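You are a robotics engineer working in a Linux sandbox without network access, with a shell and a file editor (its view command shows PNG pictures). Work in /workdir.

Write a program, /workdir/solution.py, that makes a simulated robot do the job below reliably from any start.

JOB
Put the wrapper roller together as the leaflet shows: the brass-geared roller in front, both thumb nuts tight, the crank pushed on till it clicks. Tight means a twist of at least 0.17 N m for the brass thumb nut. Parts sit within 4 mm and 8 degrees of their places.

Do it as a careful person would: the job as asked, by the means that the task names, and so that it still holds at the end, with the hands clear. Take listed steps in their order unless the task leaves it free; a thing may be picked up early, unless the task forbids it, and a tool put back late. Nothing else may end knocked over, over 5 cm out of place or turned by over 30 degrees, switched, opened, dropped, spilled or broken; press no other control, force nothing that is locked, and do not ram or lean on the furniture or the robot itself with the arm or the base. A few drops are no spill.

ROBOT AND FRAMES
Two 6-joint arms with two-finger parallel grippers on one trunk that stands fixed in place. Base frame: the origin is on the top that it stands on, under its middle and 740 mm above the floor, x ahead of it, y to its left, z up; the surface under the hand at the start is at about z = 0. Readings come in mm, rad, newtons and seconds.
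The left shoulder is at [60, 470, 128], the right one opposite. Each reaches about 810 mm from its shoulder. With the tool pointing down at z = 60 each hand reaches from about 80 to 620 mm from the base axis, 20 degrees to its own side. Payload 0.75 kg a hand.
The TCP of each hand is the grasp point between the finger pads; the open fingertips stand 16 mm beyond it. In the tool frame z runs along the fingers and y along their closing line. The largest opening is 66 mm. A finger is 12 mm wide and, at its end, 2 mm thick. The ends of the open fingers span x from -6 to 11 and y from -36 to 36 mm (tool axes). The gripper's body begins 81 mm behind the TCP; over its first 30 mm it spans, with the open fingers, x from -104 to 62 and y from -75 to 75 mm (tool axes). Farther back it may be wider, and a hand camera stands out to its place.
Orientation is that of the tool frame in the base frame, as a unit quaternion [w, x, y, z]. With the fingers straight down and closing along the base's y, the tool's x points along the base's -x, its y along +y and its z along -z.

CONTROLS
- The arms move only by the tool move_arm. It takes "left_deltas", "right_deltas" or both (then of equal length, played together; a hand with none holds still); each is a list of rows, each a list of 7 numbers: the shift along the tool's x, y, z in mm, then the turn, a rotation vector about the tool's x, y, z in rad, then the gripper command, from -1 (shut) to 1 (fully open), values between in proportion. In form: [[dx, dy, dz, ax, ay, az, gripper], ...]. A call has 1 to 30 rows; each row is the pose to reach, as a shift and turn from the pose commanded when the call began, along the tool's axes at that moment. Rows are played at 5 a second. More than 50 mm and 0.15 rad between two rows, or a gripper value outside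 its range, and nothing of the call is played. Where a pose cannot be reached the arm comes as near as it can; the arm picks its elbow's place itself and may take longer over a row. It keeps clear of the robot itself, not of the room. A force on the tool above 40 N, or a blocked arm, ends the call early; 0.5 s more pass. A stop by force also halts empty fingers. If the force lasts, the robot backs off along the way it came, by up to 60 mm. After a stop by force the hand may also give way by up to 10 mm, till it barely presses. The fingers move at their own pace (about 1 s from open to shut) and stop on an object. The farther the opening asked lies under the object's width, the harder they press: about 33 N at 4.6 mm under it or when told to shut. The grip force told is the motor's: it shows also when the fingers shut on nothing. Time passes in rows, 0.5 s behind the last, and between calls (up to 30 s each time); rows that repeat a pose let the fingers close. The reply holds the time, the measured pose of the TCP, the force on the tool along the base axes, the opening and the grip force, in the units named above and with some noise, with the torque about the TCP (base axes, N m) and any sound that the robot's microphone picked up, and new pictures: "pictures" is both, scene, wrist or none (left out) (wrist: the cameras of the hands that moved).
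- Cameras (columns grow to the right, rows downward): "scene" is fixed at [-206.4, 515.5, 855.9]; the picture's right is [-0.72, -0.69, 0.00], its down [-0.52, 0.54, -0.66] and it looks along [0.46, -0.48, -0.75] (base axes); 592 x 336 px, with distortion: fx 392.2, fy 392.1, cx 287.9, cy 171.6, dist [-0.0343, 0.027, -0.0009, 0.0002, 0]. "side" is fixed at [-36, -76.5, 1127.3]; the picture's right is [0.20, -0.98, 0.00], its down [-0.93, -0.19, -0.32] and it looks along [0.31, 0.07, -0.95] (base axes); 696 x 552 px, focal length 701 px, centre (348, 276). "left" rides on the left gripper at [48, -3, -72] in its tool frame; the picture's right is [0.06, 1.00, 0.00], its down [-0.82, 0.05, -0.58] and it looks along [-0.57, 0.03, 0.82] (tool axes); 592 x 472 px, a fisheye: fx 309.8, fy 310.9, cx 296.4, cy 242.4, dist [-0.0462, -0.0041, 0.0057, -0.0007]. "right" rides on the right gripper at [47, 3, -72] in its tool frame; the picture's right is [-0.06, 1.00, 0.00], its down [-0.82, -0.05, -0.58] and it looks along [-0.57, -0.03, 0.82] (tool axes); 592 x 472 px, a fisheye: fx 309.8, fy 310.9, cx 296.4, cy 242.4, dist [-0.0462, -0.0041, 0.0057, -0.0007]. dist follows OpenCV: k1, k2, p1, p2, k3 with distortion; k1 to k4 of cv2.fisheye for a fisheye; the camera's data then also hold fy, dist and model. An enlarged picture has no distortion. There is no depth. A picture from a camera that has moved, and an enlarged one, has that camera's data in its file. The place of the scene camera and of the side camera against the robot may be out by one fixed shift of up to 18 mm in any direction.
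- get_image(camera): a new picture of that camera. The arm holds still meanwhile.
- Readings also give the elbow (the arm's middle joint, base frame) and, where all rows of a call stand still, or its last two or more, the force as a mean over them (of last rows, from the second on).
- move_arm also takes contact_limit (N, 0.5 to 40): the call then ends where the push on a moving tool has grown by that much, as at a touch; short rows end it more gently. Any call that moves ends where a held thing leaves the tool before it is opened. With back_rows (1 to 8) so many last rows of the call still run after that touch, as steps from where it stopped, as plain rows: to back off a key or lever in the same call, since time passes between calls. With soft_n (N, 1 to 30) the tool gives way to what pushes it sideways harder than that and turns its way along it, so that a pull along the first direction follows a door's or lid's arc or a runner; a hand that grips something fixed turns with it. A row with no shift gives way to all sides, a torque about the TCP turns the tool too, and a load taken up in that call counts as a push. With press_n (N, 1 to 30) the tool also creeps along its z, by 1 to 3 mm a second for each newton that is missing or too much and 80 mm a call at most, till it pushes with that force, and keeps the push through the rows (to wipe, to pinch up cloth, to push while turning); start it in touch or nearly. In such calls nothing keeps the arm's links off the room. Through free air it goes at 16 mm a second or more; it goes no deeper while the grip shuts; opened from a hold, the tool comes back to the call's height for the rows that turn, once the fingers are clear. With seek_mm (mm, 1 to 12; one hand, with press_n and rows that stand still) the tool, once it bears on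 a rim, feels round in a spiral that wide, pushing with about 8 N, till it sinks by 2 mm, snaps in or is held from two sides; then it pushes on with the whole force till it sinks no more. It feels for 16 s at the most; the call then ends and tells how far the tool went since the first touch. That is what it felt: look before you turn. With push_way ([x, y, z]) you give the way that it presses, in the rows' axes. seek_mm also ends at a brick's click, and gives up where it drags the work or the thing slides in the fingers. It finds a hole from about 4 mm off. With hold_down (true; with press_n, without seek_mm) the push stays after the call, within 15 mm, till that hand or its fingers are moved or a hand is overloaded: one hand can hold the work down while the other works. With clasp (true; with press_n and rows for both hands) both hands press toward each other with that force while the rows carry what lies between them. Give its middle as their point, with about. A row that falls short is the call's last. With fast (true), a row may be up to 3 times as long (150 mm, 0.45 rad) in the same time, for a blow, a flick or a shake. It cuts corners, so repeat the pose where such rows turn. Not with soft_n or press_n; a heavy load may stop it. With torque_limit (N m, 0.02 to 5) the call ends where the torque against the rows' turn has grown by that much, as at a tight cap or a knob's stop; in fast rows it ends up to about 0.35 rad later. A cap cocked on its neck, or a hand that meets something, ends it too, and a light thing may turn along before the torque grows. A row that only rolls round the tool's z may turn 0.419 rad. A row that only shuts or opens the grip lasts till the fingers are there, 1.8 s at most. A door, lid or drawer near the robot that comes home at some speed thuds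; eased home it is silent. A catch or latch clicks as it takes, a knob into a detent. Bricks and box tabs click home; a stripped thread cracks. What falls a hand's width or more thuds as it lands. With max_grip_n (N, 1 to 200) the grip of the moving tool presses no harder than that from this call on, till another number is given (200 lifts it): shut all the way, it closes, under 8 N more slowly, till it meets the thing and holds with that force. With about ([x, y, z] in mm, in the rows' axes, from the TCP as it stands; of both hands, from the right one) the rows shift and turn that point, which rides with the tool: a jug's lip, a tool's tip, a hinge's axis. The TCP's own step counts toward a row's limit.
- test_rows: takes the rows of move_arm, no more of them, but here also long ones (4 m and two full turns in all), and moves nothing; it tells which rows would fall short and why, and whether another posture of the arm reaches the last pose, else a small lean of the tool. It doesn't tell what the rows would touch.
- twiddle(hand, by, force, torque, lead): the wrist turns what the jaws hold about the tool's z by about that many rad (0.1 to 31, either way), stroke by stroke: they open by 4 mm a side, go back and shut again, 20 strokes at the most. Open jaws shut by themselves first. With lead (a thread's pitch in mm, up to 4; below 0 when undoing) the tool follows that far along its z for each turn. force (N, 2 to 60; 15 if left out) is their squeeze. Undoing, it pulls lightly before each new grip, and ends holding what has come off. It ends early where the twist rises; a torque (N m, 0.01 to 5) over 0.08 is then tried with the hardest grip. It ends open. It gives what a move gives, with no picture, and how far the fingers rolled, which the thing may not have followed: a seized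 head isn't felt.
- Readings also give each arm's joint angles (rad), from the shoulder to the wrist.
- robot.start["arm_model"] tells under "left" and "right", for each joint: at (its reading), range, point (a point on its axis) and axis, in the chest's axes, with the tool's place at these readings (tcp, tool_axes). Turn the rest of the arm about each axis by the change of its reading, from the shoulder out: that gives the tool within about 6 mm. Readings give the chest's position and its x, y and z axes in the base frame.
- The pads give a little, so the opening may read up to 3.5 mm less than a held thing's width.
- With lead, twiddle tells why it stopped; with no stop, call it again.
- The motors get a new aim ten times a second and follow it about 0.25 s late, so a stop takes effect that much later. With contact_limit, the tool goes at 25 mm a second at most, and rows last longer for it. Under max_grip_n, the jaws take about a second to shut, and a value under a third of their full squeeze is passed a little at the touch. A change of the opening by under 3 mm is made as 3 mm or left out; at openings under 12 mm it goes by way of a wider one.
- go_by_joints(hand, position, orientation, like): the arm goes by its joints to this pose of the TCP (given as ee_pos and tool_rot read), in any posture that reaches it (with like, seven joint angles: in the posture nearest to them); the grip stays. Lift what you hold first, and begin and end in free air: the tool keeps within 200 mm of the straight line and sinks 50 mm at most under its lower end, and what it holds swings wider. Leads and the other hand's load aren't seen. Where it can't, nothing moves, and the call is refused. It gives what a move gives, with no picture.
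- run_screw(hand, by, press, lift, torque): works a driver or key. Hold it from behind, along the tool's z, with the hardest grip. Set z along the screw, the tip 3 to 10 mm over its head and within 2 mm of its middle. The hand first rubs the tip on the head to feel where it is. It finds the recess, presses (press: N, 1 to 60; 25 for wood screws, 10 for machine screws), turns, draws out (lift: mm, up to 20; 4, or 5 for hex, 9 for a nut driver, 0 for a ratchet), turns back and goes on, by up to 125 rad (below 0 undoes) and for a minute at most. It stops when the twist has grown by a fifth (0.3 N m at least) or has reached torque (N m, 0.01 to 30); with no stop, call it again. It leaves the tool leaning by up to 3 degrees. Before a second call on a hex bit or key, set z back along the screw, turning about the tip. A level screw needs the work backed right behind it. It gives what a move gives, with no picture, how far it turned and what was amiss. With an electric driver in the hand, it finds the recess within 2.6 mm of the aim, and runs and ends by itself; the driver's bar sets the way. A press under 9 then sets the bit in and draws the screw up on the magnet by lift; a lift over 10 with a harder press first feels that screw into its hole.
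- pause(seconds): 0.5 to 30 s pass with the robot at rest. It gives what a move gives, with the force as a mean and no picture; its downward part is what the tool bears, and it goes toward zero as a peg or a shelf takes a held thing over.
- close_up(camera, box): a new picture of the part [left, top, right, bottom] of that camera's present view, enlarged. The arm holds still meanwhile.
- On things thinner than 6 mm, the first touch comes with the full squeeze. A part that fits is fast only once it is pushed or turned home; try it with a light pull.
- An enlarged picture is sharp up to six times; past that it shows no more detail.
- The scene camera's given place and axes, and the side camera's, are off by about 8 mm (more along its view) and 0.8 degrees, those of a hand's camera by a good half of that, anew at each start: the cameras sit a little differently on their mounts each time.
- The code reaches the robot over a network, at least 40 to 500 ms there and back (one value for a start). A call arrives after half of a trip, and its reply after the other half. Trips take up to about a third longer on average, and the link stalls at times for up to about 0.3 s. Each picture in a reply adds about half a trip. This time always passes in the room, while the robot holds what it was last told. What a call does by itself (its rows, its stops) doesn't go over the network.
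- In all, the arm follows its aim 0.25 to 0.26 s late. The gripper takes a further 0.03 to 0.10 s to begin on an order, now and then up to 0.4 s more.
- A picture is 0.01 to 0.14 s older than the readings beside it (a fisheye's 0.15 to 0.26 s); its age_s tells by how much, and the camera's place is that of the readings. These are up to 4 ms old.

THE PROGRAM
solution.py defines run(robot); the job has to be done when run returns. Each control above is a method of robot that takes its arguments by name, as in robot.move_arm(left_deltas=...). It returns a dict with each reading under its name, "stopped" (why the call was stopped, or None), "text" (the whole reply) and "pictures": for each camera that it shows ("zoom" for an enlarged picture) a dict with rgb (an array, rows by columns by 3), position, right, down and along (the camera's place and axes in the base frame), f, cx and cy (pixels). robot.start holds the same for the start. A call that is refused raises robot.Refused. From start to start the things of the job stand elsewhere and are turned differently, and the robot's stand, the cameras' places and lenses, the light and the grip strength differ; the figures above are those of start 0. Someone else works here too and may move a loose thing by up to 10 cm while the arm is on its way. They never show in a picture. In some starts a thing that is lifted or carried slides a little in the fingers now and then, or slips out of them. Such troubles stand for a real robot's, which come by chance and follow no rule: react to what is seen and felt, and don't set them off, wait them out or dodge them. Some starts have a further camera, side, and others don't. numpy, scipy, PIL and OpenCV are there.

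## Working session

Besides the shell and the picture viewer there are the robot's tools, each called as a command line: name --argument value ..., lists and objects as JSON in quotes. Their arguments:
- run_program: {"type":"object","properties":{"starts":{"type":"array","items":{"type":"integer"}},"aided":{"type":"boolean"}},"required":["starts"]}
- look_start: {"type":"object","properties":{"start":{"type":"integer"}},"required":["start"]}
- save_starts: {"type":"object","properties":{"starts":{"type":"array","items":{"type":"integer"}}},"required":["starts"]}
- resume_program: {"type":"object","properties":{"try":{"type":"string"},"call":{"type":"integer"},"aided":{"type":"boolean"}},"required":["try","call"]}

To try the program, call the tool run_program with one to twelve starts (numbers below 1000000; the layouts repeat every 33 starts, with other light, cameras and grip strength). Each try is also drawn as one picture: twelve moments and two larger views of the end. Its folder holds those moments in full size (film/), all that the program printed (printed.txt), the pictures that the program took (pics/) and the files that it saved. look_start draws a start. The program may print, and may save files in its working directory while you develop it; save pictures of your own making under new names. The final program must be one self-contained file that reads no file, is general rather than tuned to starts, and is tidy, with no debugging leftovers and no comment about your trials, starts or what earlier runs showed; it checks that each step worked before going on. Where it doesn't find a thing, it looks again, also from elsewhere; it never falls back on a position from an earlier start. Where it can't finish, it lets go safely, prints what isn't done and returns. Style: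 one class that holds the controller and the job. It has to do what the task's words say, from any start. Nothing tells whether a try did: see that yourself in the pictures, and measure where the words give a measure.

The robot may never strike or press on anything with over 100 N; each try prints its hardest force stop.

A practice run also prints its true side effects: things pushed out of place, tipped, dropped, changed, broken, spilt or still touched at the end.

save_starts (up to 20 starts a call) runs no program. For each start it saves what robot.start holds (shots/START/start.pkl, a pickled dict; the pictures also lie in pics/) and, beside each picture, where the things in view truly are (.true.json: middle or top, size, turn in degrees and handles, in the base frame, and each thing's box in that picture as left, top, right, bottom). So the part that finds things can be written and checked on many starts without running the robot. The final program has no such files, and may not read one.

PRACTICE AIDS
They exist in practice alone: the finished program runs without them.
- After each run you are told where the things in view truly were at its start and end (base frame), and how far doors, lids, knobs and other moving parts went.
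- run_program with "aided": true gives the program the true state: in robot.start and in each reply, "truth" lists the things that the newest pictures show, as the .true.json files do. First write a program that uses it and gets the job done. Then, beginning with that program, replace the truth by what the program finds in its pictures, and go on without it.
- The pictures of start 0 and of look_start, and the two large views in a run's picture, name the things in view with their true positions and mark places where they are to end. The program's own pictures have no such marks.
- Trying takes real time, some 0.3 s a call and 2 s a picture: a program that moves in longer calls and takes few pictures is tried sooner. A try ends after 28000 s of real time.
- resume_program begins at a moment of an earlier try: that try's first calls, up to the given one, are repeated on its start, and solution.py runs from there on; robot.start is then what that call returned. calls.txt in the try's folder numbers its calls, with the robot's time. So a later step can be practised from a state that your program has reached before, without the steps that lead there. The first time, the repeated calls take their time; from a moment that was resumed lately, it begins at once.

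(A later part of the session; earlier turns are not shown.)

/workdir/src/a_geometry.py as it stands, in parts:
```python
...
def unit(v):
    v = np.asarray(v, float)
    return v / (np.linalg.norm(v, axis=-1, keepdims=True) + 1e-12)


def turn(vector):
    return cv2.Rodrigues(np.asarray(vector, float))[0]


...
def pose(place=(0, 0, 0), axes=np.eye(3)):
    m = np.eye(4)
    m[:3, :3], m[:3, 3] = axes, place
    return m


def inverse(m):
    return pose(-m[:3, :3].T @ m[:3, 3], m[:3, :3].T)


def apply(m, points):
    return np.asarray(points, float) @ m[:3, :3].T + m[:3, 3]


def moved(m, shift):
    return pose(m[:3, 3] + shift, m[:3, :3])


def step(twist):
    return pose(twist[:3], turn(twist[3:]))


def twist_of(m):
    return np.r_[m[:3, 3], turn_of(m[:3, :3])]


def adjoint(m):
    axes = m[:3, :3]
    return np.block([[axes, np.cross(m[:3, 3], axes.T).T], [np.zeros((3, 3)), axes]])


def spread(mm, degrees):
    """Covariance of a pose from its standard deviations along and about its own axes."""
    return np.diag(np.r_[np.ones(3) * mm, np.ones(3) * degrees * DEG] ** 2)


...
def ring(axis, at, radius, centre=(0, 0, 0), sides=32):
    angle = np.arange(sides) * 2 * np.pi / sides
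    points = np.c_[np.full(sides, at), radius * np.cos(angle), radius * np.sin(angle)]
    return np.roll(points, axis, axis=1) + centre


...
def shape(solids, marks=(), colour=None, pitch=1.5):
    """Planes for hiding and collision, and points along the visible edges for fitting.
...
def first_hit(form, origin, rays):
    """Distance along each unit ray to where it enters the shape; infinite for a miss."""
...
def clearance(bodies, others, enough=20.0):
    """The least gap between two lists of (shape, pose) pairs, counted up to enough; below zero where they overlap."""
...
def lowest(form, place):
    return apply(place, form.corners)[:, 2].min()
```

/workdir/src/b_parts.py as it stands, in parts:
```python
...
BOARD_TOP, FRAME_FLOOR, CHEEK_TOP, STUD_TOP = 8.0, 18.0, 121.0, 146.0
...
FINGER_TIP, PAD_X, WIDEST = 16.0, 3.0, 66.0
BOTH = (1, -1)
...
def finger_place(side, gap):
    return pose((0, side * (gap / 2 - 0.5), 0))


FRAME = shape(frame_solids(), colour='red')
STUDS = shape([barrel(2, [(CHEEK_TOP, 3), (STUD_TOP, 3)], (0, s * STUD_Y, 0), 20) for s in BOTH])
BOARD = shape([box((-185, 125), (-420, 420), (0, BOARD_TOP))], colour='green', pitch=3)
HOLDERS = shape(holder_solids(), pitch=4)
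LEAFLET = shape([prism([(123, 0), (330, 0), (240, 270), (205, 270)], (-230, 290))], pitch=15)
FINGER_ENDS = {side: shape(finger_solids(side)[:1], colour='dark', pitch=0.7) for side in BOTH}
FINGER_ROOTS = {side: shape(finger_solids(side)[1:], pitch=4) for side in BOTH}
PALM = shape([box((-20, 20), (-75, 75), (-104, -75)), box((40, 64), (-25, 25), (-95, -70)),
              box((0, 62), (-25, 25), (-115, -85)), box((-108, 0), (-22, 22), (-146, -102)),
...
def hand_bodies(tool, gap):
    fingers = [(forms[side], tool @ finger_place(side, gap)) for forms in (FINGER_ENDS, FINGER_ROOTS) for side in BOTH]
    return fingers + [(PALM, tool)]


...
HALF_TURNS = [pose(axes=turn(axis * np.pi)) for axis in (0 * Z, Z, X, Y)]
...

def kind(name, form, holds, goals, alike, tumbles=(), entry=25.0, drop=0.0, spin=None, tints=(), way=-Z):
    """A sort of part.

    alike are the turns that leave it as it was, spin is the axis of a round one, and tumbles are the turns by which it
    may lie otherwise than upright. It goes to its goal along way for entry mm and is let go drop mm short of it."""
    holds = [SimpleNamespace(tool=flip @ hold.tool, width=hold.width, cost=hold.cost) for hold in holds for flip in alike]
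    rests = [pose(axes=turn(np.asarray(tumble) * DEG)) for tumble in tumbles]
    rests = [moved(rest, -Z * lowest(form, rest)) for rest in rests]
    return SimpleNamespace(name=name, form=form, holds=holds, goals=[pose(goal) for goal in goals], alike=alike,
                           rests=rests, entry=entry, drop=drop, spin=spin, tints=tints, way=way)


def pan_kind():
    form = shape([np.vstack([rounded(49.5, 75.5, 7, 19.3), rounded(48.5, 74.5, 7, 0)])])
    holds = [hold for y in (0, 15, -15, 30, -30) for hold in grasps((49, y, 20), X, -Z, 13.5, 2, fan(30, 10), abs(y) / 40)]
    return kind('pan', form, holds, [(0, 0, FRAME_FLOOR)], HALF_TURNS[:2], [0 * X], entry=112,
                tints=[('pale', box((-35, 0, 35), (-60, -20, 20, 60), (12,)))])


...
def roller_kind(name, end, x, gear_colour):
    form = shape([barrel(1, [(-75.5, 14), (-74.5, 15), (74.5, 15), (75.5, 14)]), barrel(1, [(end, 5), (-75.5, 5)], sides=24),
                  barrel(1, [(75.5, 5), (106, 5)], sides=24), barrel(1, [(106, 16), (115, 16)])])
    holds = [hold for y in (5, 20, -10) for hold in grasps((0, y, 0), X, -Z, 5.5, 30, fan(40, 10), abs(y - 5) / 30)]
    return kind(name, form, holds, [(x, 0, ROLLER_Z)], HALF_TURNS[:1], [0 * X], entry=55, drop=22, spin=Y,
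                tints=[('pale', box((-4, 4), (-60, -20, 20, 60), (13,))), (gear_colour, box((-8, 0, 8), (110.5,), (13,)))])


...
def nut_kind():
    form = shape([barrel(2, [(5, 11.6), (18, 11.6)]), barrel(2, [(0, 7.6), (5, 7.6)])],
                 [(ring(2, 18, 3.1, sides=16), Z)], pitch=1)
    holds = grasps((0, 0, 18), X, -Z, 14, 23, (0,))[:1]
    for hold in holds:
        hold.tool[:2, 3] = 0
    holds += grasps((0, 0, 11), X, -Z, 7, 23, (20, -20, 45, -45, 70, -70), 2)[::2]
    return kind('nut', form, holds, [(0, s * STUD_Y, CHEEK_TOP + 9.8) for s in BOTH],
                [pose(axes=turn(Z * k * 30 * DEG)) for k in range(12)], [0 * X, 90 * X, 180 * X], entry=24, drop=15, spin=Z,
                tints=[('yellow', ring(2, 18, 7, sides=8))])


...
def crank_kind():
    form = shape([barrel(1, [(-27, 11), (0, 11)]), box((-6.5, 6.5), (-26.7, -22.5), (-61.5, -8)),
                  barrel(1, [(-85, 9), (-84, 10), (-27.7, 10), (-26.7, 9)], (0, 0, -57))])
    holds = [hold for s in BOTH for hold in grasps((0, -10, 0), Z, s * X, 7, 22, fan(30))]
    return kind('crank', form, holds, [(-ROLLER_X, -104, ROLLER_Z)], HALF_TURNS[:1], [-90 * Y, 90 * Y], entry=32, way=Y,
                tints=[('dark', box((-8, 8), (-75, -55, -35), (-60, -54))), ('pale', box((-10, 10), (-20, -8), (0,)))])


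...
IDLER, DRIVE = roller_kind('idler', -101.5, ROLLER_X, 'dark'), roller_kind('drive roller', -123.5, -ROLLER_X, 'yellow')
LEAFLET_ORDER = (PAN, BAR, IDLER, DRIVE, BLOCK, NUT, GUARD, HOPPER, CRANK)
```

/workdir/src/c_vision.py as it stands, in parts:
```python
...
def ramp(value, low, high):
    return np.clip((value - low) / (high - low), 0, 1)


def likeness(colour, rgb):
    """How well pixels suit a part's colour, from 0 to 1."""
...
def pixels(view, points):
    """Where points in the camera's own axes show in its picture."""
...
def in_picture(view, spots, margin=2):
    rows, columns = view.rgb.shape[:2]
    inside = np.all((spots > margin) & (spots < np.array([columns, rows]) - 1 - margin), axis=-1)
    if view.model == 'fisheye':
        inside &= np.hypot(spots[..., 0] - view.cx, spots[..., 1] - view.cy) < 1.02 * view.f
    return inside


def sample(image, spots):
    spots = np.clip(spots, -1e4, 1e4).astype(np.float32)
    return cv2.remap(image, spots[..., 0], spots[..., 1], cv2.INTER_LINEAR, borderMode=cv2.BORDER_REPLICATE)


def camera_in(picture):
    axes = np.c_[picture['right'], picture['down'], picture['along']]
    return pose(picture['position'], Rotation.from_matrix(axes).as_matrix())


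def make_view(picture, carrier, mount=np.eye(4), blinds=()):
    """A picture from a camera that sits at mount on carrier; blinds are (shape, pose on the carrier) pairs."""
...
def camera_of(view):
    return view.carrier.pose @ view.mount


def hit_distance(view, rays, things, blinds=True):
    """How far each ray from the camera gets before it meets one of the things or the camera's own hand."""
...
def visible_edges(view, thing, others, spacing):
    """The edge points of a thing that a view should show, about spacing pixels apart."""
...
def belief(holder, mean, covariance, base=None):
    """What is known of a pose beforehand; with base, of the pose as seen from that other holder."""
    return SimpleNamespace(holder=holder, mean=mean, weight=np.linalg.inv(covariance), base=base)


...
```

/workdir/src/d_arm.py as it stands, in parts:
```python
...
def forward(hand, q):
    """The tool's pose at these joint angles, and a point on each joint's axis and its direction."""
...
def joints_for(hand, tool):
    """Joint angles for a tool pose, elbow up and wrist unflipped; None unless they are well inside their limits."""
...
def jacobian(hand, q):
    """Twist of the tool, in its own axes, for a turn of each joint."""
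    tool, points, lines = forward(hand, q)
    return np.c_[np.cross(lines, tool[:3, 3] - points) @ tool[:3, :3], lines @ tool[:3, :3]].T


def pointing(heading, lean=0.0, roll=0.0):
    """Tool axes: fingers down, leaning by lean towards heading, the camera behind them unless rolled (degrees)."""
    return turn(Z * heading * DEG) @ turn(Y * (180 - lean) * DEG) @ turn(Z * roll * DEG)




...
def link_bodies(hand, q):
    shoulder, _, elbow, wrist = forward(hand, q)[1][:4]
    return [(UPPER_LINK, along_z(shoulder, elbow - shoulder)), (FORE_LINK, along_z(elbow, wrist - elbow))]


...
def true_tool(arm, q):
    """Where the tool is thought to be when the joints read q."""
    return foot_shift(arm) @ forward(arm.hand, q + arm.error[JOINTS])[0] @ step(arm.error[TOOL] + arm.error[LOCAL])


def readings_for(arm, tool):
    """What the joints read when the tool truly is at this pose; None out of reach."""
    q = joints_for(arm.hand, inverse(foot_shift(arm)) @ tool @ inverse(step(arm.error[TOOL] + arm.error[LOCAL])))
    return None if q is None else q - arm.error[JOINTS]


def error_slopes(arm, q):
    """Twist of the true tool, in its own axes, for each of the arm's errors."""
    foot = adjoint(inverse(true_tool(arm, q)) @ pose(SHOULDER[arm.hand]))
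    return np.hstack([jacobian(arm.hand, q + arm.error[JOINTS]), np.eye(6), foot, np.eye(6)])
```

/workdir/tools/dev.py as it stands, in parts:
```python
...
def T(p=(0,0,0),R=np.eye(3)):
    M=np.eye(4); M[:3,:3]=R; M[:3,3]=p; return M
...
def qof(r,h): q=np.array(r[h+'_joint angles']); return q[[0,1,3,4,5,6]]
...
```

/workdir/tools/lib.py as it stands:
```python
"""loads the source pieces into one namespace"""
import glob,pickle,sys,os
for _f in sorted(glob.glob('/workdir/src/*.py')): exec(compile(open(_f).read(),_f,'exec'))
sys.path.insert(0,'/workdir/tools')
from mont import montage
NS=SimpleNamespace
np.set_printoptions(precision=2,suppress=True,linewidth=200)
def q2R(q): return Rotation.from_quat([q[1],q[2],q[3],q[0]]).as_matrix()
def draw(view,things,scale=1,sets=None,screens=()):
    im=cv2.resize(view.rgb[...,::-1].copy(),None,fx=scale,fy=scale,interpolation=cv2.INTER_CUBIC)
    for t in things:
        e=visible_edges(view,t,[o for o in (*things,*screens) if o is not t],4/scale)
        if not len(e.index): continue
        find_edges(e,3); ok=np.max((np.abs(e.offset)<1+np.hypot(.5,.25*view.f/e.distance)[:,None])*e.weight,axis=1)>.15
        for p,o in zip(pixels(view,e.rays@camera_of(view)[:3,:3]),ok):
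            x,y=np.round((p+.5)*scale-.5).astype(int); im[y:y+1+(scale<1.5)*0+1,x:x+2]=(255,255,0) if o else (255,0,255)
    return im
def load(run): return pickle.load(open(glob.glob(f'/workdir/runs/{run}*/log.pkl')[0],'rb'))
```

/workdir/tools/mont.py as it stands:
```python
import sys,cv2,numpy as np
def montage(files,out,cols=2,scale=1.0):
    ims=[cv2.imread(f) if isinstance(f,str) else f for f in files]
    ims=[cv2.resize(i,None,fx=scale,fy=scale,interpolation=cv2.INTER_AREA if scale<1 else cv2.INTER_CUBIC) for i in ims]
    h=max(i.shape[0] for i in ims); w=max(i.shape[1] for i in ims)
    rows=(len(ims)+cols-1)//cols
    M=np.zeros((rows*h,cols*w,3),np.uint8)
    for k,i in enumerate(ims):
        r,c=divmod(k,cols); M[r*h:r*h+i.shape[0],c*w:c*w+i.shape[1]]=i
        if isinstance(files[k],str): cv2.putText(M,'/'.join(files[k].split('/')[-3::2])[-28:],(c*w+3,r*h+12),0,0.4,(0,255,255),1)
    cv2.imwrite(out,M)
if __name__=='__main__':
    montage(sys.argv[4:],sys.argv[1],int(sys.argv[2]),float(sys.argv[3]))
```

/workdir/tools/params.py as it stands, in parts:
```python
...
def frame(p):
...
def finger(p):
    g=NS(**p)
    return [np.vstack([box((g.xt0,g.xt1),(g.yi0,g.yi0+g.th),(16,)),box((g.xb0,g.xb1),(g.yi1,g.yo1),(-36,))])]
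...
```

```bash
cd /workdir && python3 - <<'E'
s=open('src/b_parts.py').read()
s=s.replace("spin=None, tints=(), way=-Z):","spin=None, tints=None, way=-Z):")
s=s.replace("""may lie otherwise than upright. It goes to its goal along way for entry mm and is let go drop mm short of it.\"\"\"""",
"""may come to rest. tints are the colours of its solids. It goes to its goal along way for entry mm and is let go
    drop mm short of it.\"\"\"""")
s=s.replace("spin=spin, tints=tints, way=way)","spin=spin, way=way,\n                           tints=tints or [form.colour] * len(form.solids))")
s=s.replace(""" entry=112,
                tints=[('pale', box((-35, 0, 35), (-60, -20, 20, 60), (12,)))])""",""" entry=112, tints=['pale'])""")
s=s.replace("""tints=[('pale', box((-4, 4), (-60, -20, 20, 60), (13,))), (gear_colour, box((-8, 0, 8), (110.5,), (13,)))])""","tints=['pale', None, None, gear_colour])")
s=s.replace("tints=[('yellow', ring(2, 18, 7, sides=8))])","tints=['yellow', 'yellow'])")
s=s.replace("tints=[('dark', box((-8, 8), (-75, -55, -35), (-60, -54))), ('pale', box((-10, 10), (-20, -8), (0,)))])","tints=['pale', None, 'dark'])")
s=s.replace("LEAFLET_ORDER =","STAND = kind('frame', FRAME, [], [], HALF_TURNS[:1], [0 * X])\nLEAFLET_ORDER =")
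open('src/b_parts.py','w').write(s)
E
cat > src/c_wsearch.py <<'E'


# ---------------------------------------------------------------- searching the table for a part

CELL, LEVEL, BEARINGS = 2.5, 4.0, 8


def ground(board, points):
    """Height of the table or the board under points."""
    x, y, _ = np.moveaxis(apply(inverse(board.pose), points), -1, 0)
    return BOARD_TOP * ((x > BOARD.low[0]) & (x < BOARD.high[0]) & (np.abs(y) < BOARD.high[1]))


def free_range(view, screens):
    """For every fourth pixel of a fisheye picture, how far one sees before the hand or a screen is in the way."""
    rows, columns = view.rgb.shape[:2]
    x, y = np.meshgrid((np.arange(0, columns, 4) + 0.5 - view.cx) / view.f, (np.arange(0, rows, 4) + 0.5 - view.cy) / view.fy)
    angles = np.linspace(0, 1.55, 60)
    radius = np.hypot(x, y) + 1e-9
    angle = np.interp(radius, angles * np.polyval([*view.dist[3::-1], 1], angles ** 2), angles)
    rays = np.dstack([x * np.sin(angle) / radius, y * np.sin(angle) / radius, np.cos(angle)]).reshape(-1, 3)
    distance = hit_distance(view, rays @ camera_of(view)[:3, :3].T, screens).reshape(x.shape)
    return cv2.erode(np.minimum(distance, 2000).astype(np.float32), np.ones((3, 3)))


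def search_area(views, board, low, high, screens=()):
    """A grid on the table that the pictures get laid onto, level by level."""
    grid = np.stack(np.meshgrid(np.arange(low[0], high[0], CELL), np.arange(low[1], high[1], CELL), 0.0, indexing='ij'), -1)
    grid = grid[:, :, 0]
    grid[..., 2] = BOARD_TOP if board is None else cv2.blur(ground(board, grid), (17, 17))
    return SimpleNamespace(views=views, ranges=[free_range(view, screens) for view in views], grid=grid, layers={})


def layer(area, level):
    """Maps of one level over the grid: edges by their bearing, and colours; means over the pictures that see there."""
    if level not in area.layers:
        maps, total = {}, np.full(area.grid.shape[:2], 0.03, np.float32)
        for view, free in zip(area.views, area.ranges):
            points = area.grid + Z * level * LEVEL
            local = apply(inverse(camera_of(view)), points)
            spots, distance = pixels(view, local), np.linalg.norm(local, axis=-1)
            steep = (camera_of(view)[2, 3] - points[..., 2]) / distance
            seen = in_picture(view, spots, 4) & (distance < sample(free, spots / 4))
            weight = (seen * ramp(steep, 0.5, 0.9) * (300 / np.maximum(distance, 200)) ** 2).astype(np.float32)
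            flat = sample(view.soft, spots)
            grey = flat.mean(axis=2, keepdims=True)
            channels = np.dstack([grey, 1.7 * (flat - grey)])
            dx, dy = (cv2.Sobel(channels, cv2.CV_32F, *order) / 4 for order in ((0, 1), (1, 0)))
            cosine, sine = np.sum(dx * dx - dy * dy, axis=2), np.sum(2 * dx * dy, axis=2)
            energy = np.hypot(cosine, sine) + 1e-6
            strength = ramp(np.sqrt(energy) / (2.5 + 0.04 * grey[..., 0]), 0.7, 3.5)
            for k in range(BEARINGS):
                agree = (cosine * np.cos(2 * np.pi * k / BEARINGS) + sine * np.sin(2 * np.pi * k / BEARINGS)) / energy
                maps[k] = maps.get(k, 0.01) + weight * (strength * np.maximum(agree, 0) ** 3).astype(np.float32)
            for colour in ('red', 'blue', 'yellow', 'pale', 'dark'):
                maps[colour] = maps.get(colour, 0.01) + weight * likeness(colour, flat)
            total += weight
        area.layers[level] = {key: np.pad((value / total * 250).astype(np.uint8), 70) for key, value in maps.items()}
    return area.layers[level]


def template(sort, rest):
    """What shows of a resting part from above: points on its upper edges with their bearings, and points by colour."""
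    above = make_view(dict(rgb=np.zeros((400, 400, 3)), f=3000, cx=200, cy=200),
                      SimpleNamespace(pose=pose(3000 * Z, turn(np.pi * X))))
    edges = visible_edges(above, SimpleNamespace(form=sort.form, pose=rest), [], sort.form.radius / 12 + 2)
    upper = np.maximum(sort.form.one[edges.index] @ rest[2, :3], sort.form.two[edges.index] @ rest[2, :3]) > 0.05
    upper &= np.abs(sort.form.along[edges.index] @ rest[2, :3]) < 0.9
    lines = np.c_[apply(rest, sort.form.points[edges.index]), np.arctan2(edges.across[:, 1], edges.across[:, 0])][upper]
    corners = apply(rest, sort.form.corners)
    targets = np.random.default_rng(0).uniform(corners.min(axis=0), corners.max(axis=0), (1500, 3))
    eye = apply(inverse(rest), 3000 * Z)
    rays = unit(apply(inverse(rest), targets) - eye)
    distance = first_hit(sort.form, eye, rays)
    hits = eye + rays[np.isfinite(distance)] * (distance[np.isfinite(distance), None] + 0.1)
    solid = np.maximum.reduceat(hits @ sort.form.planes[:, :3].T + sort.form.planes[:, 3], sort.form.starts, axis=1).argmin(axis=1)
    tint = np.array(sort.tints, object)[solid]
    return lines, {colour: hits[tint == colour][:24] for colour in set(tint) if colour}


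def matches(area, sort, most=6):
    """The resting poses at which a part's edges and colours suit the maps best, as (score, pose) pairs."""
    rows, columns = area.grid.shape[:2]

    def mean_at(points, keys):
        total = np.zeros((rows, columns), np.uint16)
        for (x, y, z), key in zip(points, keys):
            i, j = 70 + round(x / CELL), 70 + round(y / CELL)
            total += layer(area, round(z / LEVEL))[key][i:i + rows, j:j + columns]
        return total.astype(np.float32) / (250 * len(points))

    found = []
    for rest in sort.rests:
        lines, tints = template(sort, rest)
        repeats = sum(abs((rest @ flip @ inverse(rest))[2, 2] - 1) < 1e-6 for flip in sort.alike)
        span = 2 * np.pi / repeats
        yaws = np.linspace(0, span, int(np.ceil(span * np.hypot(lines[:, 0], lines[:, 1]).max() / 5)), endpoint=False)
        best, best_yaw = np.zeros((rows, columns), np.float32), np.zeros((rows, columns))
        for yaw in yaws:
            bearings = np.round((lines[:, 3] + yaw) * BEARINGS / np.pi).astype(int) % BEARINGS
            score = mean_at(lines[:, :3] @ turn(Z * yaw).T, bearings)
            for colour, points in tints.items():
                score *= np.sqrt(mean_at(apply(pose(axes=turn(Z * yaw)) @ rest, points), [colour] * len(points)))
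            best_yaw[score > best] = yaw
            best = np.maximum(best, score)
        peaks = np.argwhere((best == cv2.dilate(best, np.ones((9, 9)))) & (best > 0.2))
        found += [(best[i, j], pose(area.grid[i, j], turn(Z * best_yaw[i, j])) @ rest) for i, j in peaks]
    return sorted(found, key=lambda match: -match[0])[:most]


def resting(form, place, board):
    """A belief for a part that lies near place: sure of its height and tilt unless it lies across the board's edge."""
    corners = apply(place, form.corners)
    centre = apply(place, form.centre)
    under = ground(board, centre + (corners - centre) * 1.1)
    level = under.min() == under.max()
    place = moved(place, Z * ((under[0] if level else BOARD_TOP / 2) - corners[:, 2].min()))
    doubt = spread((4, 4, 0.7), (0.7, 0.7, 6)) if level else spread((4, 4, 4), (8, 8, 6))
    to_part = adjoint(inverse(place) @ pose(centre))
    return place, to_part @ doubt @ to_part.T


def tint_share(views, thing, screens=()):
    """How well the pictures show a part's colours where its upper side is thought to be."""
    centred = moved(thing.pose, -thing.pose[:3, 3])
    shares = []
    for colour, points in template(thing.sort, centred)[1].items():
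        points, votes = apply(thing.pose, points), [np.array([0.5])]
        for view in views:
            local = apply(inverse(camera_of(view)), points)
            spots = pixels(view, local)
            reach = hit_distance(view, unit(local) @ camera_of(view)[:3, :3].T, [thing, *screens])
            seen = in_picture(view, spots) & (reach > np.linalg.norm(local, axis=1) - 1.5)
            votes.append(likeness(colour, sample(view.soft, spots[None])[0])[seen])
        shares.append(np.concatenate(votes).mean())
    return min(shares, default=1.0)
E
cat >> src/c_vision.py <<'E'
E
cat > src/e_robot.py <<'E'


# ---------------------------------------------------------------- the controller and the job

class Failed(Exception):
    pass
E
rm src/e_robot.py
```

```text
(no output)
```

```bash
cd /workdir && python3 - <<'E'
import sys; sys.path.insert(0,'tools')
from lib import *
from dev import qof
np.set_printoptions(precision=1,suppress=True,linewidth=200,formatter={'float':lambda x:'%6.1f'%x})
h='right'
for run,rng in (('011',[*range(1,14),*range(26,38),*range(41,58)]),('010',range(1,12))):
    L=load(run)
    for i in rng:
        e=L[i]; qc=joints_for(h,e['cmd'][h]); q=qof(e['state'],h); T,pts,lines=forward(h,q)
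        F=np.array(e['state'][h+'_ft_force']); M=np.array(e['state'][h+'_ft_torque'])
        tau=np.array([l@(M+np.cross((T[:3,3]-p)/1000,F)) for p,l in zip(pts,lines)])
        print(i,'t %.1f'%e['state']['time_s'],'e',((qc-q)*1e3)[[0,1,2,4]],'tau',' '.join('%6.2f'%x for x in tau[[0,1,2,4]]))
E
```

```text
1 t 1.1 e [   3.7   -0.2   -3.0   -2.3] tau  -0.07  -0.80  -1.01  -0.05
2 t 3.4 e [   3.4    4.1  -35.1    3.1] tau   0.10   0.79   2.66   1.80
3 t 4.2 e [   3.4    0.1  -31.1    3.1] tau   0.26   1.04   2.89   1.85
4 t 5.4 e [   3.4    0.1  -28.1    3.1] tau  -0.17   0.62   2.59   1.74
5 t 7.1 e [   3.4    0.1  -28.1    3.1] tau   0.22   0.45   2.34   1.58
6 t 9.2 e [   3.4   -1.9  -26.1    3.1] tau   0.04   0.72   2.03   1.23
7 t 10.0 e [  10.4   -1.9  -26.1    3.1] tau   0.11   0.87   2.23   1.43
8 t 10.9 e [   9.4   -6.9  -19.1    1.1] tau  -0.12   1.07   2.86   1.74
9 t 11.7 e [   7.4   -6.9  -19.1    3.1] tau  -0.42   0.13   0.81   0.64
10 t 12.6 e [   6.4   -6.9  -17.1    1.1] tau  -0.52   0.98   2.66   1.64
11 t 13.5 e [  -3.6   -9.9  -14.1   -4.9] tau   0.20   0.48   2.49   1.74
12 t 14.4 e [  -4.6   -9.9  -12.1   -4.9] tau  -0.13   0.26   1.52   1.12
13 t 15.2 e [  -4.6   -9.9  -12.1   -4.9] tau   0.01   0.29   1.81   1.32
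26 t 26.5 e [  -3.6   -7.9  -10.1   -1.9] tau   0.20   0.16   1.41   1.12
27 t 27.3 e [  -3.6  -11.9   -7.1   -4.9] tau  -0.14   0.22   1.61   1.23
28 t 28.1 e [  -3.6  -21.9   -5.1   -4.9] tau   0.30   1.21   2.00   1.08
29 t 29.0 e [  -3.6  -26.9   -5.1   -6.9] tau   0.16   0.88   1.13   0.43
30 t 29.8 e [  -3.6  -31.9   -3.1   -4.9] tau   0.18   0.76   0.00  -0.32
31 t 30.7 e [  -1.6  -35.9   -3.1   -6.9] tau  -0.02   1.45   0.13  -0.65
32 t 31.6 e [  -1.6  -36.9   -3.1   -3.9] tau   0.57   0.81  -0.83  -1.07
33 t 32.4 e [  -1.6  -37.9   -3.1   -3.9] tau  -0.11   1.57   0.08  -0.74
34 t 33.3 e [  -1.6  -35.9   -3.1   -6.9] tau   0.30   1.34  -0.15  -0.83
35 t 34.1 e [  -1.6  -33.9   -3.1   -6.9] tau  -0.17   0.20  -1.52  -1.31
36 t 34.9 e [  -1.6  -23.9   -3.1   -1.9] tau   0.01  -0.14  -1.46  -1.08
37 t 35.8 e [  -1.6  -18.9   -3.1    1.1] tau   0.18  -0.89  -2.00  -1.13
41 t 39.2 e [  -1.6  -18.9   -6.1    1.1] tau  -0.15  -0.96  -2.31  -1.37
42 t 40.2 e [  -1.6  -18.9   -6.1    3.1] tau   0.26  -0.28  -1.51  -1.11
43 t 41.1 e [  -1.6  -18.9   -1.1    0.1] tau   0.47  -0.93  -1.82  -0.97
44 t 41.9 e [  -1.6  -18.9    2.9   -3.9] tau   0.14  -0.52  -1.38  -0.86
45 t 42.8 e [  -1.6  -16.9   -7.1   -3.9] tau   0.19  -0.04   0.45   0.39
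46 t 43.7 e [  -1.6  -18.9   -8.1   -3.9] tau   0.15  -0.08   0.03   0.11
47 t 44.5 e [  -1.6  -16.9   -8.1   -4.9] tau   0.25   1.18   2.86   1.64
48 t 45.4 e [  -1.6  -18.9   -6.1   -4.9] tau   0.20   0.94   2.56   1.54
49 t 46.2 e [  -1.6  -18.9  -11.1   -3.9] tau  -0.05   1.35   2.44   1.28
50 t 47.0 e [  -1.6  -18.9   -3.1  -10.9] tau  -0.18   0.77   2.17   1.41
51 t 47.9 e [  -1.6  -18.9   -8.1   -4.9] tau   0.07   1.29   2.62   1.44
52 t 48.7 e [   0.4  -18.9  -13.1   -4.9] tau   0.21   0.96   1.81   1.04
53 t 49.6 e [   0.4  -18.9   -1.1   -3.9] tau   0.04  -0.16  -0.78  -0.50
54 t 50.5 e [   0.4  -18.9   -0.1    0.1] tau   0.20  -0.78  -1.34  -0.76
55 t 51.3 e [   0.4  -18.9   -0.1    0.1] tau  -0.03  -0.40  -1.13  -0.72
56 t 52.2 e [   0.4  -18.9   -2.1    1.1] tau   0.25  -0.81  -2.09  -1.26
57 t 53.0 e [   0.4  -18.9    0.9    0.1] tau  -0.25  -0.64  -1.63  -1.05
1 t 3.8 e [  -3.6    4.1  -23.1    1.1] tau   0.12   1.05   3.19   2.06
2 t 4.6 e [  -5.2   -0.2  -16.1   -0.6] tau  -0.16   1.17   3.10   1.89
3 t 5.5 e [  -6.8   -1.6  -13.0   -1.3] tau   0.34   1.10   3.05   1.91
4 t 6.3 e [  -8.3   -1.9  -10.0   -3.0] tau   0.47   0.79   2.92   1.94
5 t 7.2 e [  -5.9   -1.3   -9.0   -5.7] tau   0.71   0.37   2.46   1.78
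6 t 8.0 e [  -8.0   -4.9   -1.0  -10.0] tau   0.13   0.58   2.88   2.01
7 t 8.8 e [  -7.1   -4.5   -4.1   -8.3] tau   0.56   0.58   2.68   1.88
8 t 9.7 e [  -4.0   -9.9    6.0  -11.0] tau  -0.20  -0.24   0.67   0.71
9 t 10.5 e [  -0.9  -15.3   14.0  -13.7] tau   0.12  -0.79  -1.14  -0.49
10 t 11.4 e [   0.7  -17.9   13.0  -10.0] tau   0.18  -0.86  -2.16  -1.29
11 t 12.2 e [   2.2  -20.6   13.0  -11.3] tau  -0.17  -1.13  -2.37  -1.34
```

```bash
cd /workdir && cat > src/e_control.py <<'E'


# ---------------------------------------------------------------- the controller and the job

FRAME_DOUBT = spread((1.5, 1.5, 0.1), (0.04, 0.04, 0.5))
SURVEY = [((370, 120), -55), ((210, 110), -80), ((470, 330), -20), ((240, 330), -45)]
TABLE_LOW, TABLE_HIGH = (20, -600), (680, 600)


def flat(place):
    """The nearest pose that is level on the table."""
    return pose(place[:3, 3] * (1, 1, 0), turn(Z * np.arctan2(place[1, 0], place[0, 0])))


def apart(one, other, lever=40.0):
    """How far two poses differ, in mm; a turn counts by what it moves at the end of lever."""
    twist = twist_of(inverse(one) @ other)
    return np.hypot(np.linalg.norm(twist[:3]), lever * np.linalg.norm(twist[3:]))


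def between(one, other, share):
    return one @ step(twist_of(inverse(one) @ other) * share)


class WrapperRollerJob:
    """Puts the wrapper roller together. A step that goes wrong raises RuntimeError and is tried anew."""

    def __init__(self, robot):
        self.robot, self.things = robot, []
        self.board = self.frame = None
        self.arms = [SimpleNamespace(hand=hand, error=np.zeros(24), doubt=FIRST_DOUBT.copy(), lead=FIRST_LEAD.copy(),
                                     q=None, opening=WIDEST, held=None, hold=None, mount=None) for hand in HANDS]
        self.note(robot.start)

    # ------------------------------------------------------------ readings

    def note(self, reply):
        """Takes over the readings of a reply; what is known of an arm's local error fades as it moves."""
        self.reply = reply
        for arm in self.arms:
            w, x, y, z = reply[arm.hand + '_tool_rot']
            arm.read = pose(reply[arm.hand + '_ee_pos'], Rotation.from_quat([x, y, z, w]).as_matrix())
            arm.joints, arm.gap = list(reply[arm.hand + '_joint angles']), reply[arm.hand + '_finger_gap']
            q = np.delete(arm.joints, 2)
            slope, miss = jacobian(arm.hand, q)[:3], twist_of(inverse(forward(arm.hand, q)[0]) @ arm.read)[:3]
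            q = q + np.linalg.solve(slope.T @ slope + 3e4 * np.eye(6), slope.T @ miss)
            if arm.q is not None:
                self.fade(arm, np.linalg.norm(q - arm.q))
            arm.q = q
        return reply

    @staticmethod
    def fade(arm, amount):
        keep = np.ones(24)
        keep[LOCAL] = np.exp(-amount)
        arm.error, arm.doubt = arm.error * keep, arm.doubt * np.outer(keep, keep)
        arm.doubt[LOCAL, LOCAL] += (1 - np.exp(-2 * amount)) * LOCAL_DOUBT

    @staticmethod
    def tool(arm):
        return true_tool(arm, arm.q)

    def other(self, arm):
        return self.arms[arm is self.arms[0]]

    # ------------------------------------------------------------ moving

    def synchronise(self, arm):
        """Makes the arm's command known by sending it to where it is; only in free air."""
        x, y, z, w = Rotation.from_matrix(arm.read[:3, :3]).as_quat()
        arm.aim, arm.command = arm.read, arm.q
        try:
            self.note(self.robot.go_by_joints(hand=arm.hand, position=arm.aim[:3, 3].tolist(),
                                              orientation=[float(v) for v in (w, x, y, z)], like=arm.joints))
        except self.robot.Refused:
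            pass

    def play(self, arm, commands, pace=1.0, **options):
        """Sends the arm's command through these joint angles; False if the move was stopped."""
        poses, last = [], arm.command
        for q in commands:
            travel = np.abs(jacobian(arm.hand, last) @ (q - last)) + np.abs(jacobian(arm.hand, q) @ (q - last))
            count = max(np.linalg.norm(travel[:3]) / 76, np.linalg.norm(travel[3:]) / 0.24, np.abs(q - last).max() / 0.12)
            count = int(np.ceil(count / pace + 1e-6))
            poses += [forward(arm.hand, last + (q - last) * (k + 1) / count)[0] for k in range(count)]
            last = q
        while poses:
            rows, poses = poses[:22], poses[22:]
            deltas = [[*twist_of(inverse(arm.aim) @ row).tolist(), float(2 * arm.opening / WIDEST - 1)] for row in rows]
            reply = self.note(self.robot.move_arm(**{arm.hand + '_deltas': deltas}, pictures='none', **options))
            if reply['stopped']:
                self.log('stopped', arm.hand, reply['stopped'])  # DEV
                arm.aim, arm.command = arm.read, arm.q
                return False
            arm.aim = rows[-1]
        arm.command = last
        return True

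    def follow(self, arm, path, pace=1.0, learn=False):
        """Takes the joint readings through path, each command leading its joint by the slack that friction leaves."""
        commands, q, lead = [], arm.q, arm.command - arm.q
        for goal in path:
            way = np.where(np.abs(goal - q) > 0.0009, np.sign(goal - q), 0)
            before, lead = lead, np.where(way > 0, arm.lead[0], np.where(way < 0, arm.lead[1], lead))
            if np.abs(lead - before).max() > 0.008 and np.abs(goal - q).max() > 0.004:
                commands.append(q + before + 0.8 * (lead - before))
            commands.append(goal + lead)
            q = goal
        start = arm.q  # DEV
        if not self.play(arm, commands, pace):
            raise RuntimeError(f'the {arm.hand} arm was stopped: {self.reply["stopped"]}')
        self.trace(arm, start, path[-1], learn)  # DEV
        if learn:
            moving = np.array([way > 0, way < 0])
            arm.lead = np.clip(arm.lead + 0.85 * moving * (arm.command - arm.q - arm.lead), LEAST_LEAD, MOST_LEAD)

    def reach(self, arm, tool):
        q = readings_for(arm, tool)
        if q is None:
            raise RuntimeError(f'a pose is out of reach of the {arm.hand} arm')
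        return q

    def line(self, arm, tool, pace=0.6):
        """A straight move of the true tool."""
        start = self.tool(arm)
        count = int(apart(start, tool, 100) / 20) + 1
        self.follow(arm, [self.reach(arm, between(start, tool, (k + 1) / count)) for k in range(count)], pace)

    def settle(self, arm, tool, within=0.8, lever=40.0, tries=7):
        """Corrects till the true tool is within so many mm of a pose; tells how far off it stays."""
        for _ in range(tries):
            if apart(self.tool(arm), tool, lever) <= within:
                break
            self.follow(arm, [self.reach(arm, tool)], learn=True)
        return apart(self.tool(arm), tool, lever)

    def set_fingers(self, arm, opening):
        arm.opening = float(np.clip(opening, 0, WIDEST))
        self.play(arm, [arm.command])

    # ------------------------------------------------------------ keeping clear

    def bodies(self, arm, tool, gap=None, held=True):
        """The hand at a pose, with what it holds."""
        carried = [(arm.held.form, tool @ arm.hold)] if held and arm.held else []
        return hand_bodies(tool, max(arm.gap, arm.opening) if gap is None else gap) + carried

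    def obstacles(self, without=()):
        known = list(FIXTURES)
        if self.frame:
            known += [(FRAME, self.frame.pose), (STUDS, self.frame.pose)]
            known += [(form, self.board.pose) for form in (BOARD, HOLDERS, LEAFLET)]
        skip = [id(thing) for thing in (*without, *(arm.held for arm in self.arms))]
        return known + [(thing.form, thing.pose) for thing in self.things if id(thing) not in skip]

    def room_for(self, arm, q, obstacles):
        """The least gap between an arm at these readings and its surroundings."""
        bodies = self.bodies(arm, true_tool(arm, q))
        own_foot = FIXTURES[1 + HANDS.index(arm.hand)]
        links = link_bodies(arm.hand, q + arm.error[JOINTS])
        return min(clearance(bodies, obstacles), min(lowest(*body) for body in bodies),
                   clearance(links, [body for body in obstacles if body is not own_foot]))

    def raised(self, arm, q, height):
        """Readings with the tool so much higher, and nearer to the shoulder where the reach asks for it."""
        tool = true_tool(arm, q)
        inward = unit((SHOULDER[arm.hand] - tool[:3, 3]) * (1, 1, 0))
        options = (readings_for(arm, moved(tool, Z * height + inward * shift)) for shift in (0, 25, 50, 90, 140))
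        return next((option for option in options if option is not None), q)

    def travel(self, arm, goal, margin=12.0):
        """Goes to these readings by the joints, over whatever is in the way."""
        partner = self.other(arm)
        obstacles = self.obstacles() + self.bodies(partner, self.tool(partner)) + link_bodies(partner.hand, partner.q)
        ends = self.room_for(arm, arm.q, obstacles), self.room_for(arm, goal, obstacles)
        best, best_path = -np.inf, None
        heights = sorted(itertools.product((0, 40, 90, 160, 240), repeat=2), key=lambda pair: (max(pair), sum(pair)))
        for first, second, by_home in [(*pair, home) for home in (False, True) for pair in heights]:
            path = [self.raised(arm, arm.q, first)] * bool(first) + [self.home(arm)] * by_home
            path += [self.raised(arm, goal, second)] * bool(second) + [goal]
            samples = np.vstack([np.linspace(a, b, int(np.abs(b - a).max() / 0.035) + 2)[1:]
                                 for a, b in zip([arm.q] + path, path)])
            worst = np.inf
            for k in np.argsort(np.arange(len(samples)) * 0.618034 % 1):
                needed = min(margin, ends[0] - 1 + 2 * k, ends[1] - 1 + 2 * (len(samples) - 1 - k))
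                worst = min(worst, self.room_for(arm, samples[k], obstacles) - needed)
                if worst < min(best, 0):
                    break
            if worst > best:
                best, best_path = worst, path
            if best >= 0:
                break
        if best < 4 - margin:
            raise RuntimeError(f'no free way for the {arm.hand} arm')
        self.follow(arm, best_path, 0.7 if arm.held else 1.0)

    @staticmethod
    def home(arm):
        return joints_for(arm.hand, pose((290, -SIGN[arm.hand] * 450, 270), pointing(0)))

    def park(self, arm):
        if np.abs(arm.q - self.home(arm)).max() > 0.1:
            self.travel(arm, self.home(arm))

    # ------------------------------------------------------------ looking

    def look(self, arm):
        picture = self.robot.get_image(camera=arm.hand)['pictures'][arm.hand]
        carrier = SimpleNamespace(pose=self.tool(arm), arm=arm, q=arm.q, gap=arm.gap)
        if arm.mount is None:
            arm.mount = inverse(arm.read) @ camera_in(picture)
        return make_view(picture, carrier, arm.mount, hand_bodies(pose(), arm.gap + 2)[:4] + [(RAIL, pose())])

    def calibrate_camera(self, arm, views):
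        """Finds where the camera truly sits on the hand, from the fingers at different openings."""
        camera, fingers, copies = SimpleNamespace(pose=arm.mount), [], []
        for view in views:
            places = {side: finger_place(side, view.carrier.gap) for side in BOTH}
            shows = [SimpleNamespace(form=FINGER_ENDS[side], pose=places[side]) for side in BOTH]
            roots = [(FINGER_ROOTS[side], inverse(arm.mount) @ places[side]) for side in BOTH]
            copies.append(SimpleNamespace(**{**vars(view), 'carrier': camera, 'mount': pose(), 'blinds': roots, 'shows': shows}))
            fingers += shows
        fit(copies, fingers, [belief(camera, arm.mount, spread((2.3, 2.3, 5), 0.4))], reaches=(40, 25, 12, 6, 3), spacing=4)
        self.log('mount', arm.hand, twist_of(inverse(arm.mount) @ camera.pose), [f.support for f in fingers])  # DEV
        if np.mean([finger.support for finger in fingers]) < 0.5:
            return False
        arm.mount = camera.pose
        for view in views:
            view.mount = arm.mount
        return True

    def study(self, view, things=(), beliefs=(), reaches=(12, 5, 3), learn=True):
        """Fits a picture to the frame, the board and these things, and corrects the arm's error by it."""
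        carrier, arm, before = view.carrier, view.carrier.arm, self.frame.pose
        carrier.pose = expected = true_tool(arm, carrier.q)
        slopes = error_slopes(arm, carrier.q)
        doubt = slopes @ arm.doubt @ slopes.T
        screens = [thing for thing in self.things if not any(thing is one for one in things)]
        screens.append(SimpleNamespace(form=STUDS, pose=self.frame.pose))
        fit([view], [self.frame, self.board, *things],
            [belief(carrier, expected, doubt), belief(self.frame, before, FRAME_DOUBT), *beliefs], reaches, screens)
        self.snap(view, things, expected)  # DEV
        self.frame.pose = flat(self.frame.pose) if self.frame.support > 0.5 else before
        if learn and (self.frame.support > 0.5 or self.frame.count < 40):
            gain = arm.doubt @ slopes.T @ np.linalg.inv(doubt)
            arm.error = arm.error + gain @ twist_of(inverse(expected) @ carrier.pose)
            arm.doubt = arm.doubt + gain @ (carrier.covariance - doubt) @ gain.T
        for thing in self.things:
            if thing.seat is not None:
                thing.pose = self.frame.pose @ thing.seat

    def viewpoint(self, arm, target, heading, distance=340.0):
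        """Readings at which the camera looks steeply down at a point on the table; None out of reach."""
        for lean, turned in itertools.product((-15, 0, 12), (0, 40, -40)):
            axes = pointing(heading + turned, lean)
            eye = np.array([*target[:2], 0]) - distance * axes @ unit((-0.36, 0, 0.93))
            q = readings_for(arm, pose(eye - axes @ (48, 0, -72), axes))
            if q is not None:
                return q
        return None

    def survey(self):
        """Pictures of the whole table from both hands."""
        views = []
        for arm in self.arms:
            self.park(self.other(arm))
            own = []
            for (x, y), heading in SURVEY:
                side = -SIGN[arm.hand]
                self.travel(arm, self.viewpoint(arm, (x, side * y), side * heading))
                own.append(self.look(arm))
            views += own
        return views
E
python3 - <<'E'
s=open('/workdir/src/b_parts.py').read()
s=s.replace("PALM = shape([box((-20, 20), (-75, 75), (-104, -75)), ","RAIL = shape([box((-20, 20), (-75, 75), (-104, -75))], pitch=8)\nPALM = shape([*RAIL.solids, ")
open('/workdir/src/b_parts.py','w').write(s)
E
cat > tools/harness.py <<'E'
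"""dev harness: logs, checkpoints"""
import sys,time,pickle,traceback
sys.path.insert(0,'/workdir/tools')
import lib
from lib import *
def fmt(a):
    if isinstance(a,(float,np.floating)): return '%.2f'%a
    if isinstance(a,np.ndarray) and a.shape==(6,): return '['+' '.join('%.1f'%x for x in a*[1,1,1,57.3,57.3,57.3])+']'
    if isinstance(a,np.ndarray) and a.shape==(4,4): return fmt(twist_of(a))
    if isinstance(a,(list,tuple,np.ndarray)): return '['+' '.join(fmt(x) for x in a)+']'
    return str(a)
class Spy:
    def __init__(s,robot): s.r=robot; s.n=0; s.pics=0; s.truth=robot.start.get('truth'); s.start=robot.start; s.Refused=robot.Refused; s.time=0; s.last=None
    def __getattr__(s,name):
        f=getattr(s.r,name)
        def call(**kw):
            s.n+=1; r=f(**kw); s.time=r.get('time_s',s.time); s.last=r
            if r.get('pictures'): s.pics+=1
            if r.get('truth'): s.truth=r['truth']
            return r
        return call
class Dev(WrapperRollerJob):
    def __init__(s,robot):
        s.out=open('log.txt','w',buffering=1); s.traces=[]; s.snaps=[]; s.t0=time.time()
        super().__init__(Spy(robot))
    def log(s,*a): print('%4d %4.0f'%(s.robot.n,s.robot.time),*map(fmt,a),file=s.out)
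    def trace(s,arm,start,goal,learn): s.traces.append(dict(n=s.robot.n,hand=arm.hand,start=start,goal=goal,q=arm.q,cmd=arm.command,learn=learn,lead=arm.lead.copy(),held=arm.held.sort.name if arm.held else None,force=s.reply[arm.hand+'_ft_force']))
    def look(s,arm):
        v=super().look(arm); v.n=s.robot.n; v.truth=s.robot.truth; cv2.imwrite('look%04d.png'%v.n,v.rgb[...,::-1]); return v
    def snap(s,view,things,expected):
        th=[s.frame,s.board,*things]
        s.log('  study',view.carrier.arm.hand[0],'d',twist_of(inverse(expected)@view.carrier.pose),' '.join('%s:%.2f/%d'%(t.sort.name[:5] if hasattr(t,'sort') else 'board',t.support,t.count) for t in th))
        s.snaps.append(dict(n=view.n,view={k:v for k,v in vars(view).items() if k not in('rgb','soft','blinds','carrier','shows')},carrier=view.carrier.pose,q=view.carrier.q,gap=view.carrier.gap,hand=view.carrier.arm.hand,expected=expected,
            things=[(t.sort.name if hasattr(t,'sort') else 'board',t.pose) for t in th],screens=[(t.sort.name,t.pose) for t in s.things if not any(t is o for o in things)]))
    def save(s):
        pickle.dump(dict(traces=s.traces,snaps=s.snaps),open('dev.pkl','wb'))
        print('calls',s.robot.n,'pics',s.robot.pics,'real %.0f cpu %.0f'%(time.time()-s.t0,time.process_time()))
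E
cat > solution.py <<'E'
import sys; sys.path.insert(0,'/workdir/tools')
from harness import *
def run(robot):
    j=Dev(robot)
    try:
        for arm in j.arms: j.synchronise(arm)
        views=[]
        for arm in j.arms:
            j.park(j.other(arm)); own=[]; side=-SIGN[arm.hand]
            for (x,y),heading in SURVEY:
                j.travel(arm,j.viewpoint(arm,(x,side*y),side*heading)); own.append(j.look(arm))
            j.set_fingers(arm,20); own.append(j.look(arm)); j.set_fingers(arm,66)
            m0=arm.mount
            j.calibrate_camera(arm,own[-3:])
            for v in own: v.mount=arm.mount
            views+=own
            rng=np.random.default_rng(1)
            for p,hd,ln in (((400,side*60,200),side*-50,20),((300,side*250,150),side*-30,0)):
                G=pose(p,pointing(hd,ln)); j.travel(arm,j.reach(arm,G)); n=j.robot.n
                j.log('settle',j.settle(arm,G,.7),j.robot.n-n)
                for d in ((3,0,0),(0,-2,0),(0,0,-8),(0,0,-8),(1,1,-8),(0,0,10)):
                    G=moved(G,np.array(d,float)); n=j.robot.n; j.log('settle',d,j.settle(arm,G,.7),j.robot.n-n)
        pickle.dump([dict(view={k:x for k,x in vars(v).items() if k not in('soft','blinds','carrier','shows')},hand=v.carrier.arm.hand,q=v.carrier.q,gap=v.carrier.gap) for v in views],open('views.pkl','wb'))
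    finally: j.save()
E
python3 - <<'E'
import sys; sys.path.insert(0,'/workdir/tools')
from lib import *
for hand in HANDS:
    arm=NS(hand=hand,error=np.zeros(24)); side=-SIGN[hand]
    print(WrapperRollerJob.home(arm))
    for (x,y),h in SURVEY:
        q=WrapperRollerJob.viewpoint(None,arm,(x,side*y),side*h); print(q, None if q is None else (forward(hand,q)[0][:3,3],forward(hand,q)[0][:3,2]))
E
```

```text
[ 0.09 -0.41  1.84 -0.    1.71  0.09]
[ 0.82  0.12  1.37  0.    1.66 -0.14] (array([327.13, 181.22, 245.07]), array([ 0., -0., -1.]))
[ 1.2   0.26  1.15 -0.06  1.98 -0.21] (array([208.48, 118.63, 256.07]), array([-0.04,  0.25, -0.97]))
[ 0.33  0.46  0.85 -0.01  2.1  -0.02] (array([461.77, 333.  , 256.07]), array([-0.24,  0.09, -0.97]))
[ 0.68 -0.29  1.81 -0.03  1.89 -0.11] (array([233.8 , 336.2 , 256.07]), array([-0.18,  0.18, -0.97]))
[ 0.09 -0.41  1.84 -0.    1.71  0.09]
[ 0.82  0.12  1.37  0.    1.66 -0.14] (array([ 327.13, -181.22,  245.07]), array([ 0.,  0., -1.]))
[ 1.2   0.26  1.15 -0.06  1.98 -0.21] (array([ 208.48, -118.63,  256.07]), array([-0.04, -0.25, -0.97]))
[ 0.33  0.46  0.85 -0.01  2.1  -0.02] (array([ 461.77, -333.  ,  256.07]), array([-0.24, -0.09, -0.97]))
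[ 0.68 -0.29  1.81 -0.03  1.89 -0.11] (array([ 233.8 , -336.2 ,  256.07]), array([-0.18, -0.18, -0.97]))
```

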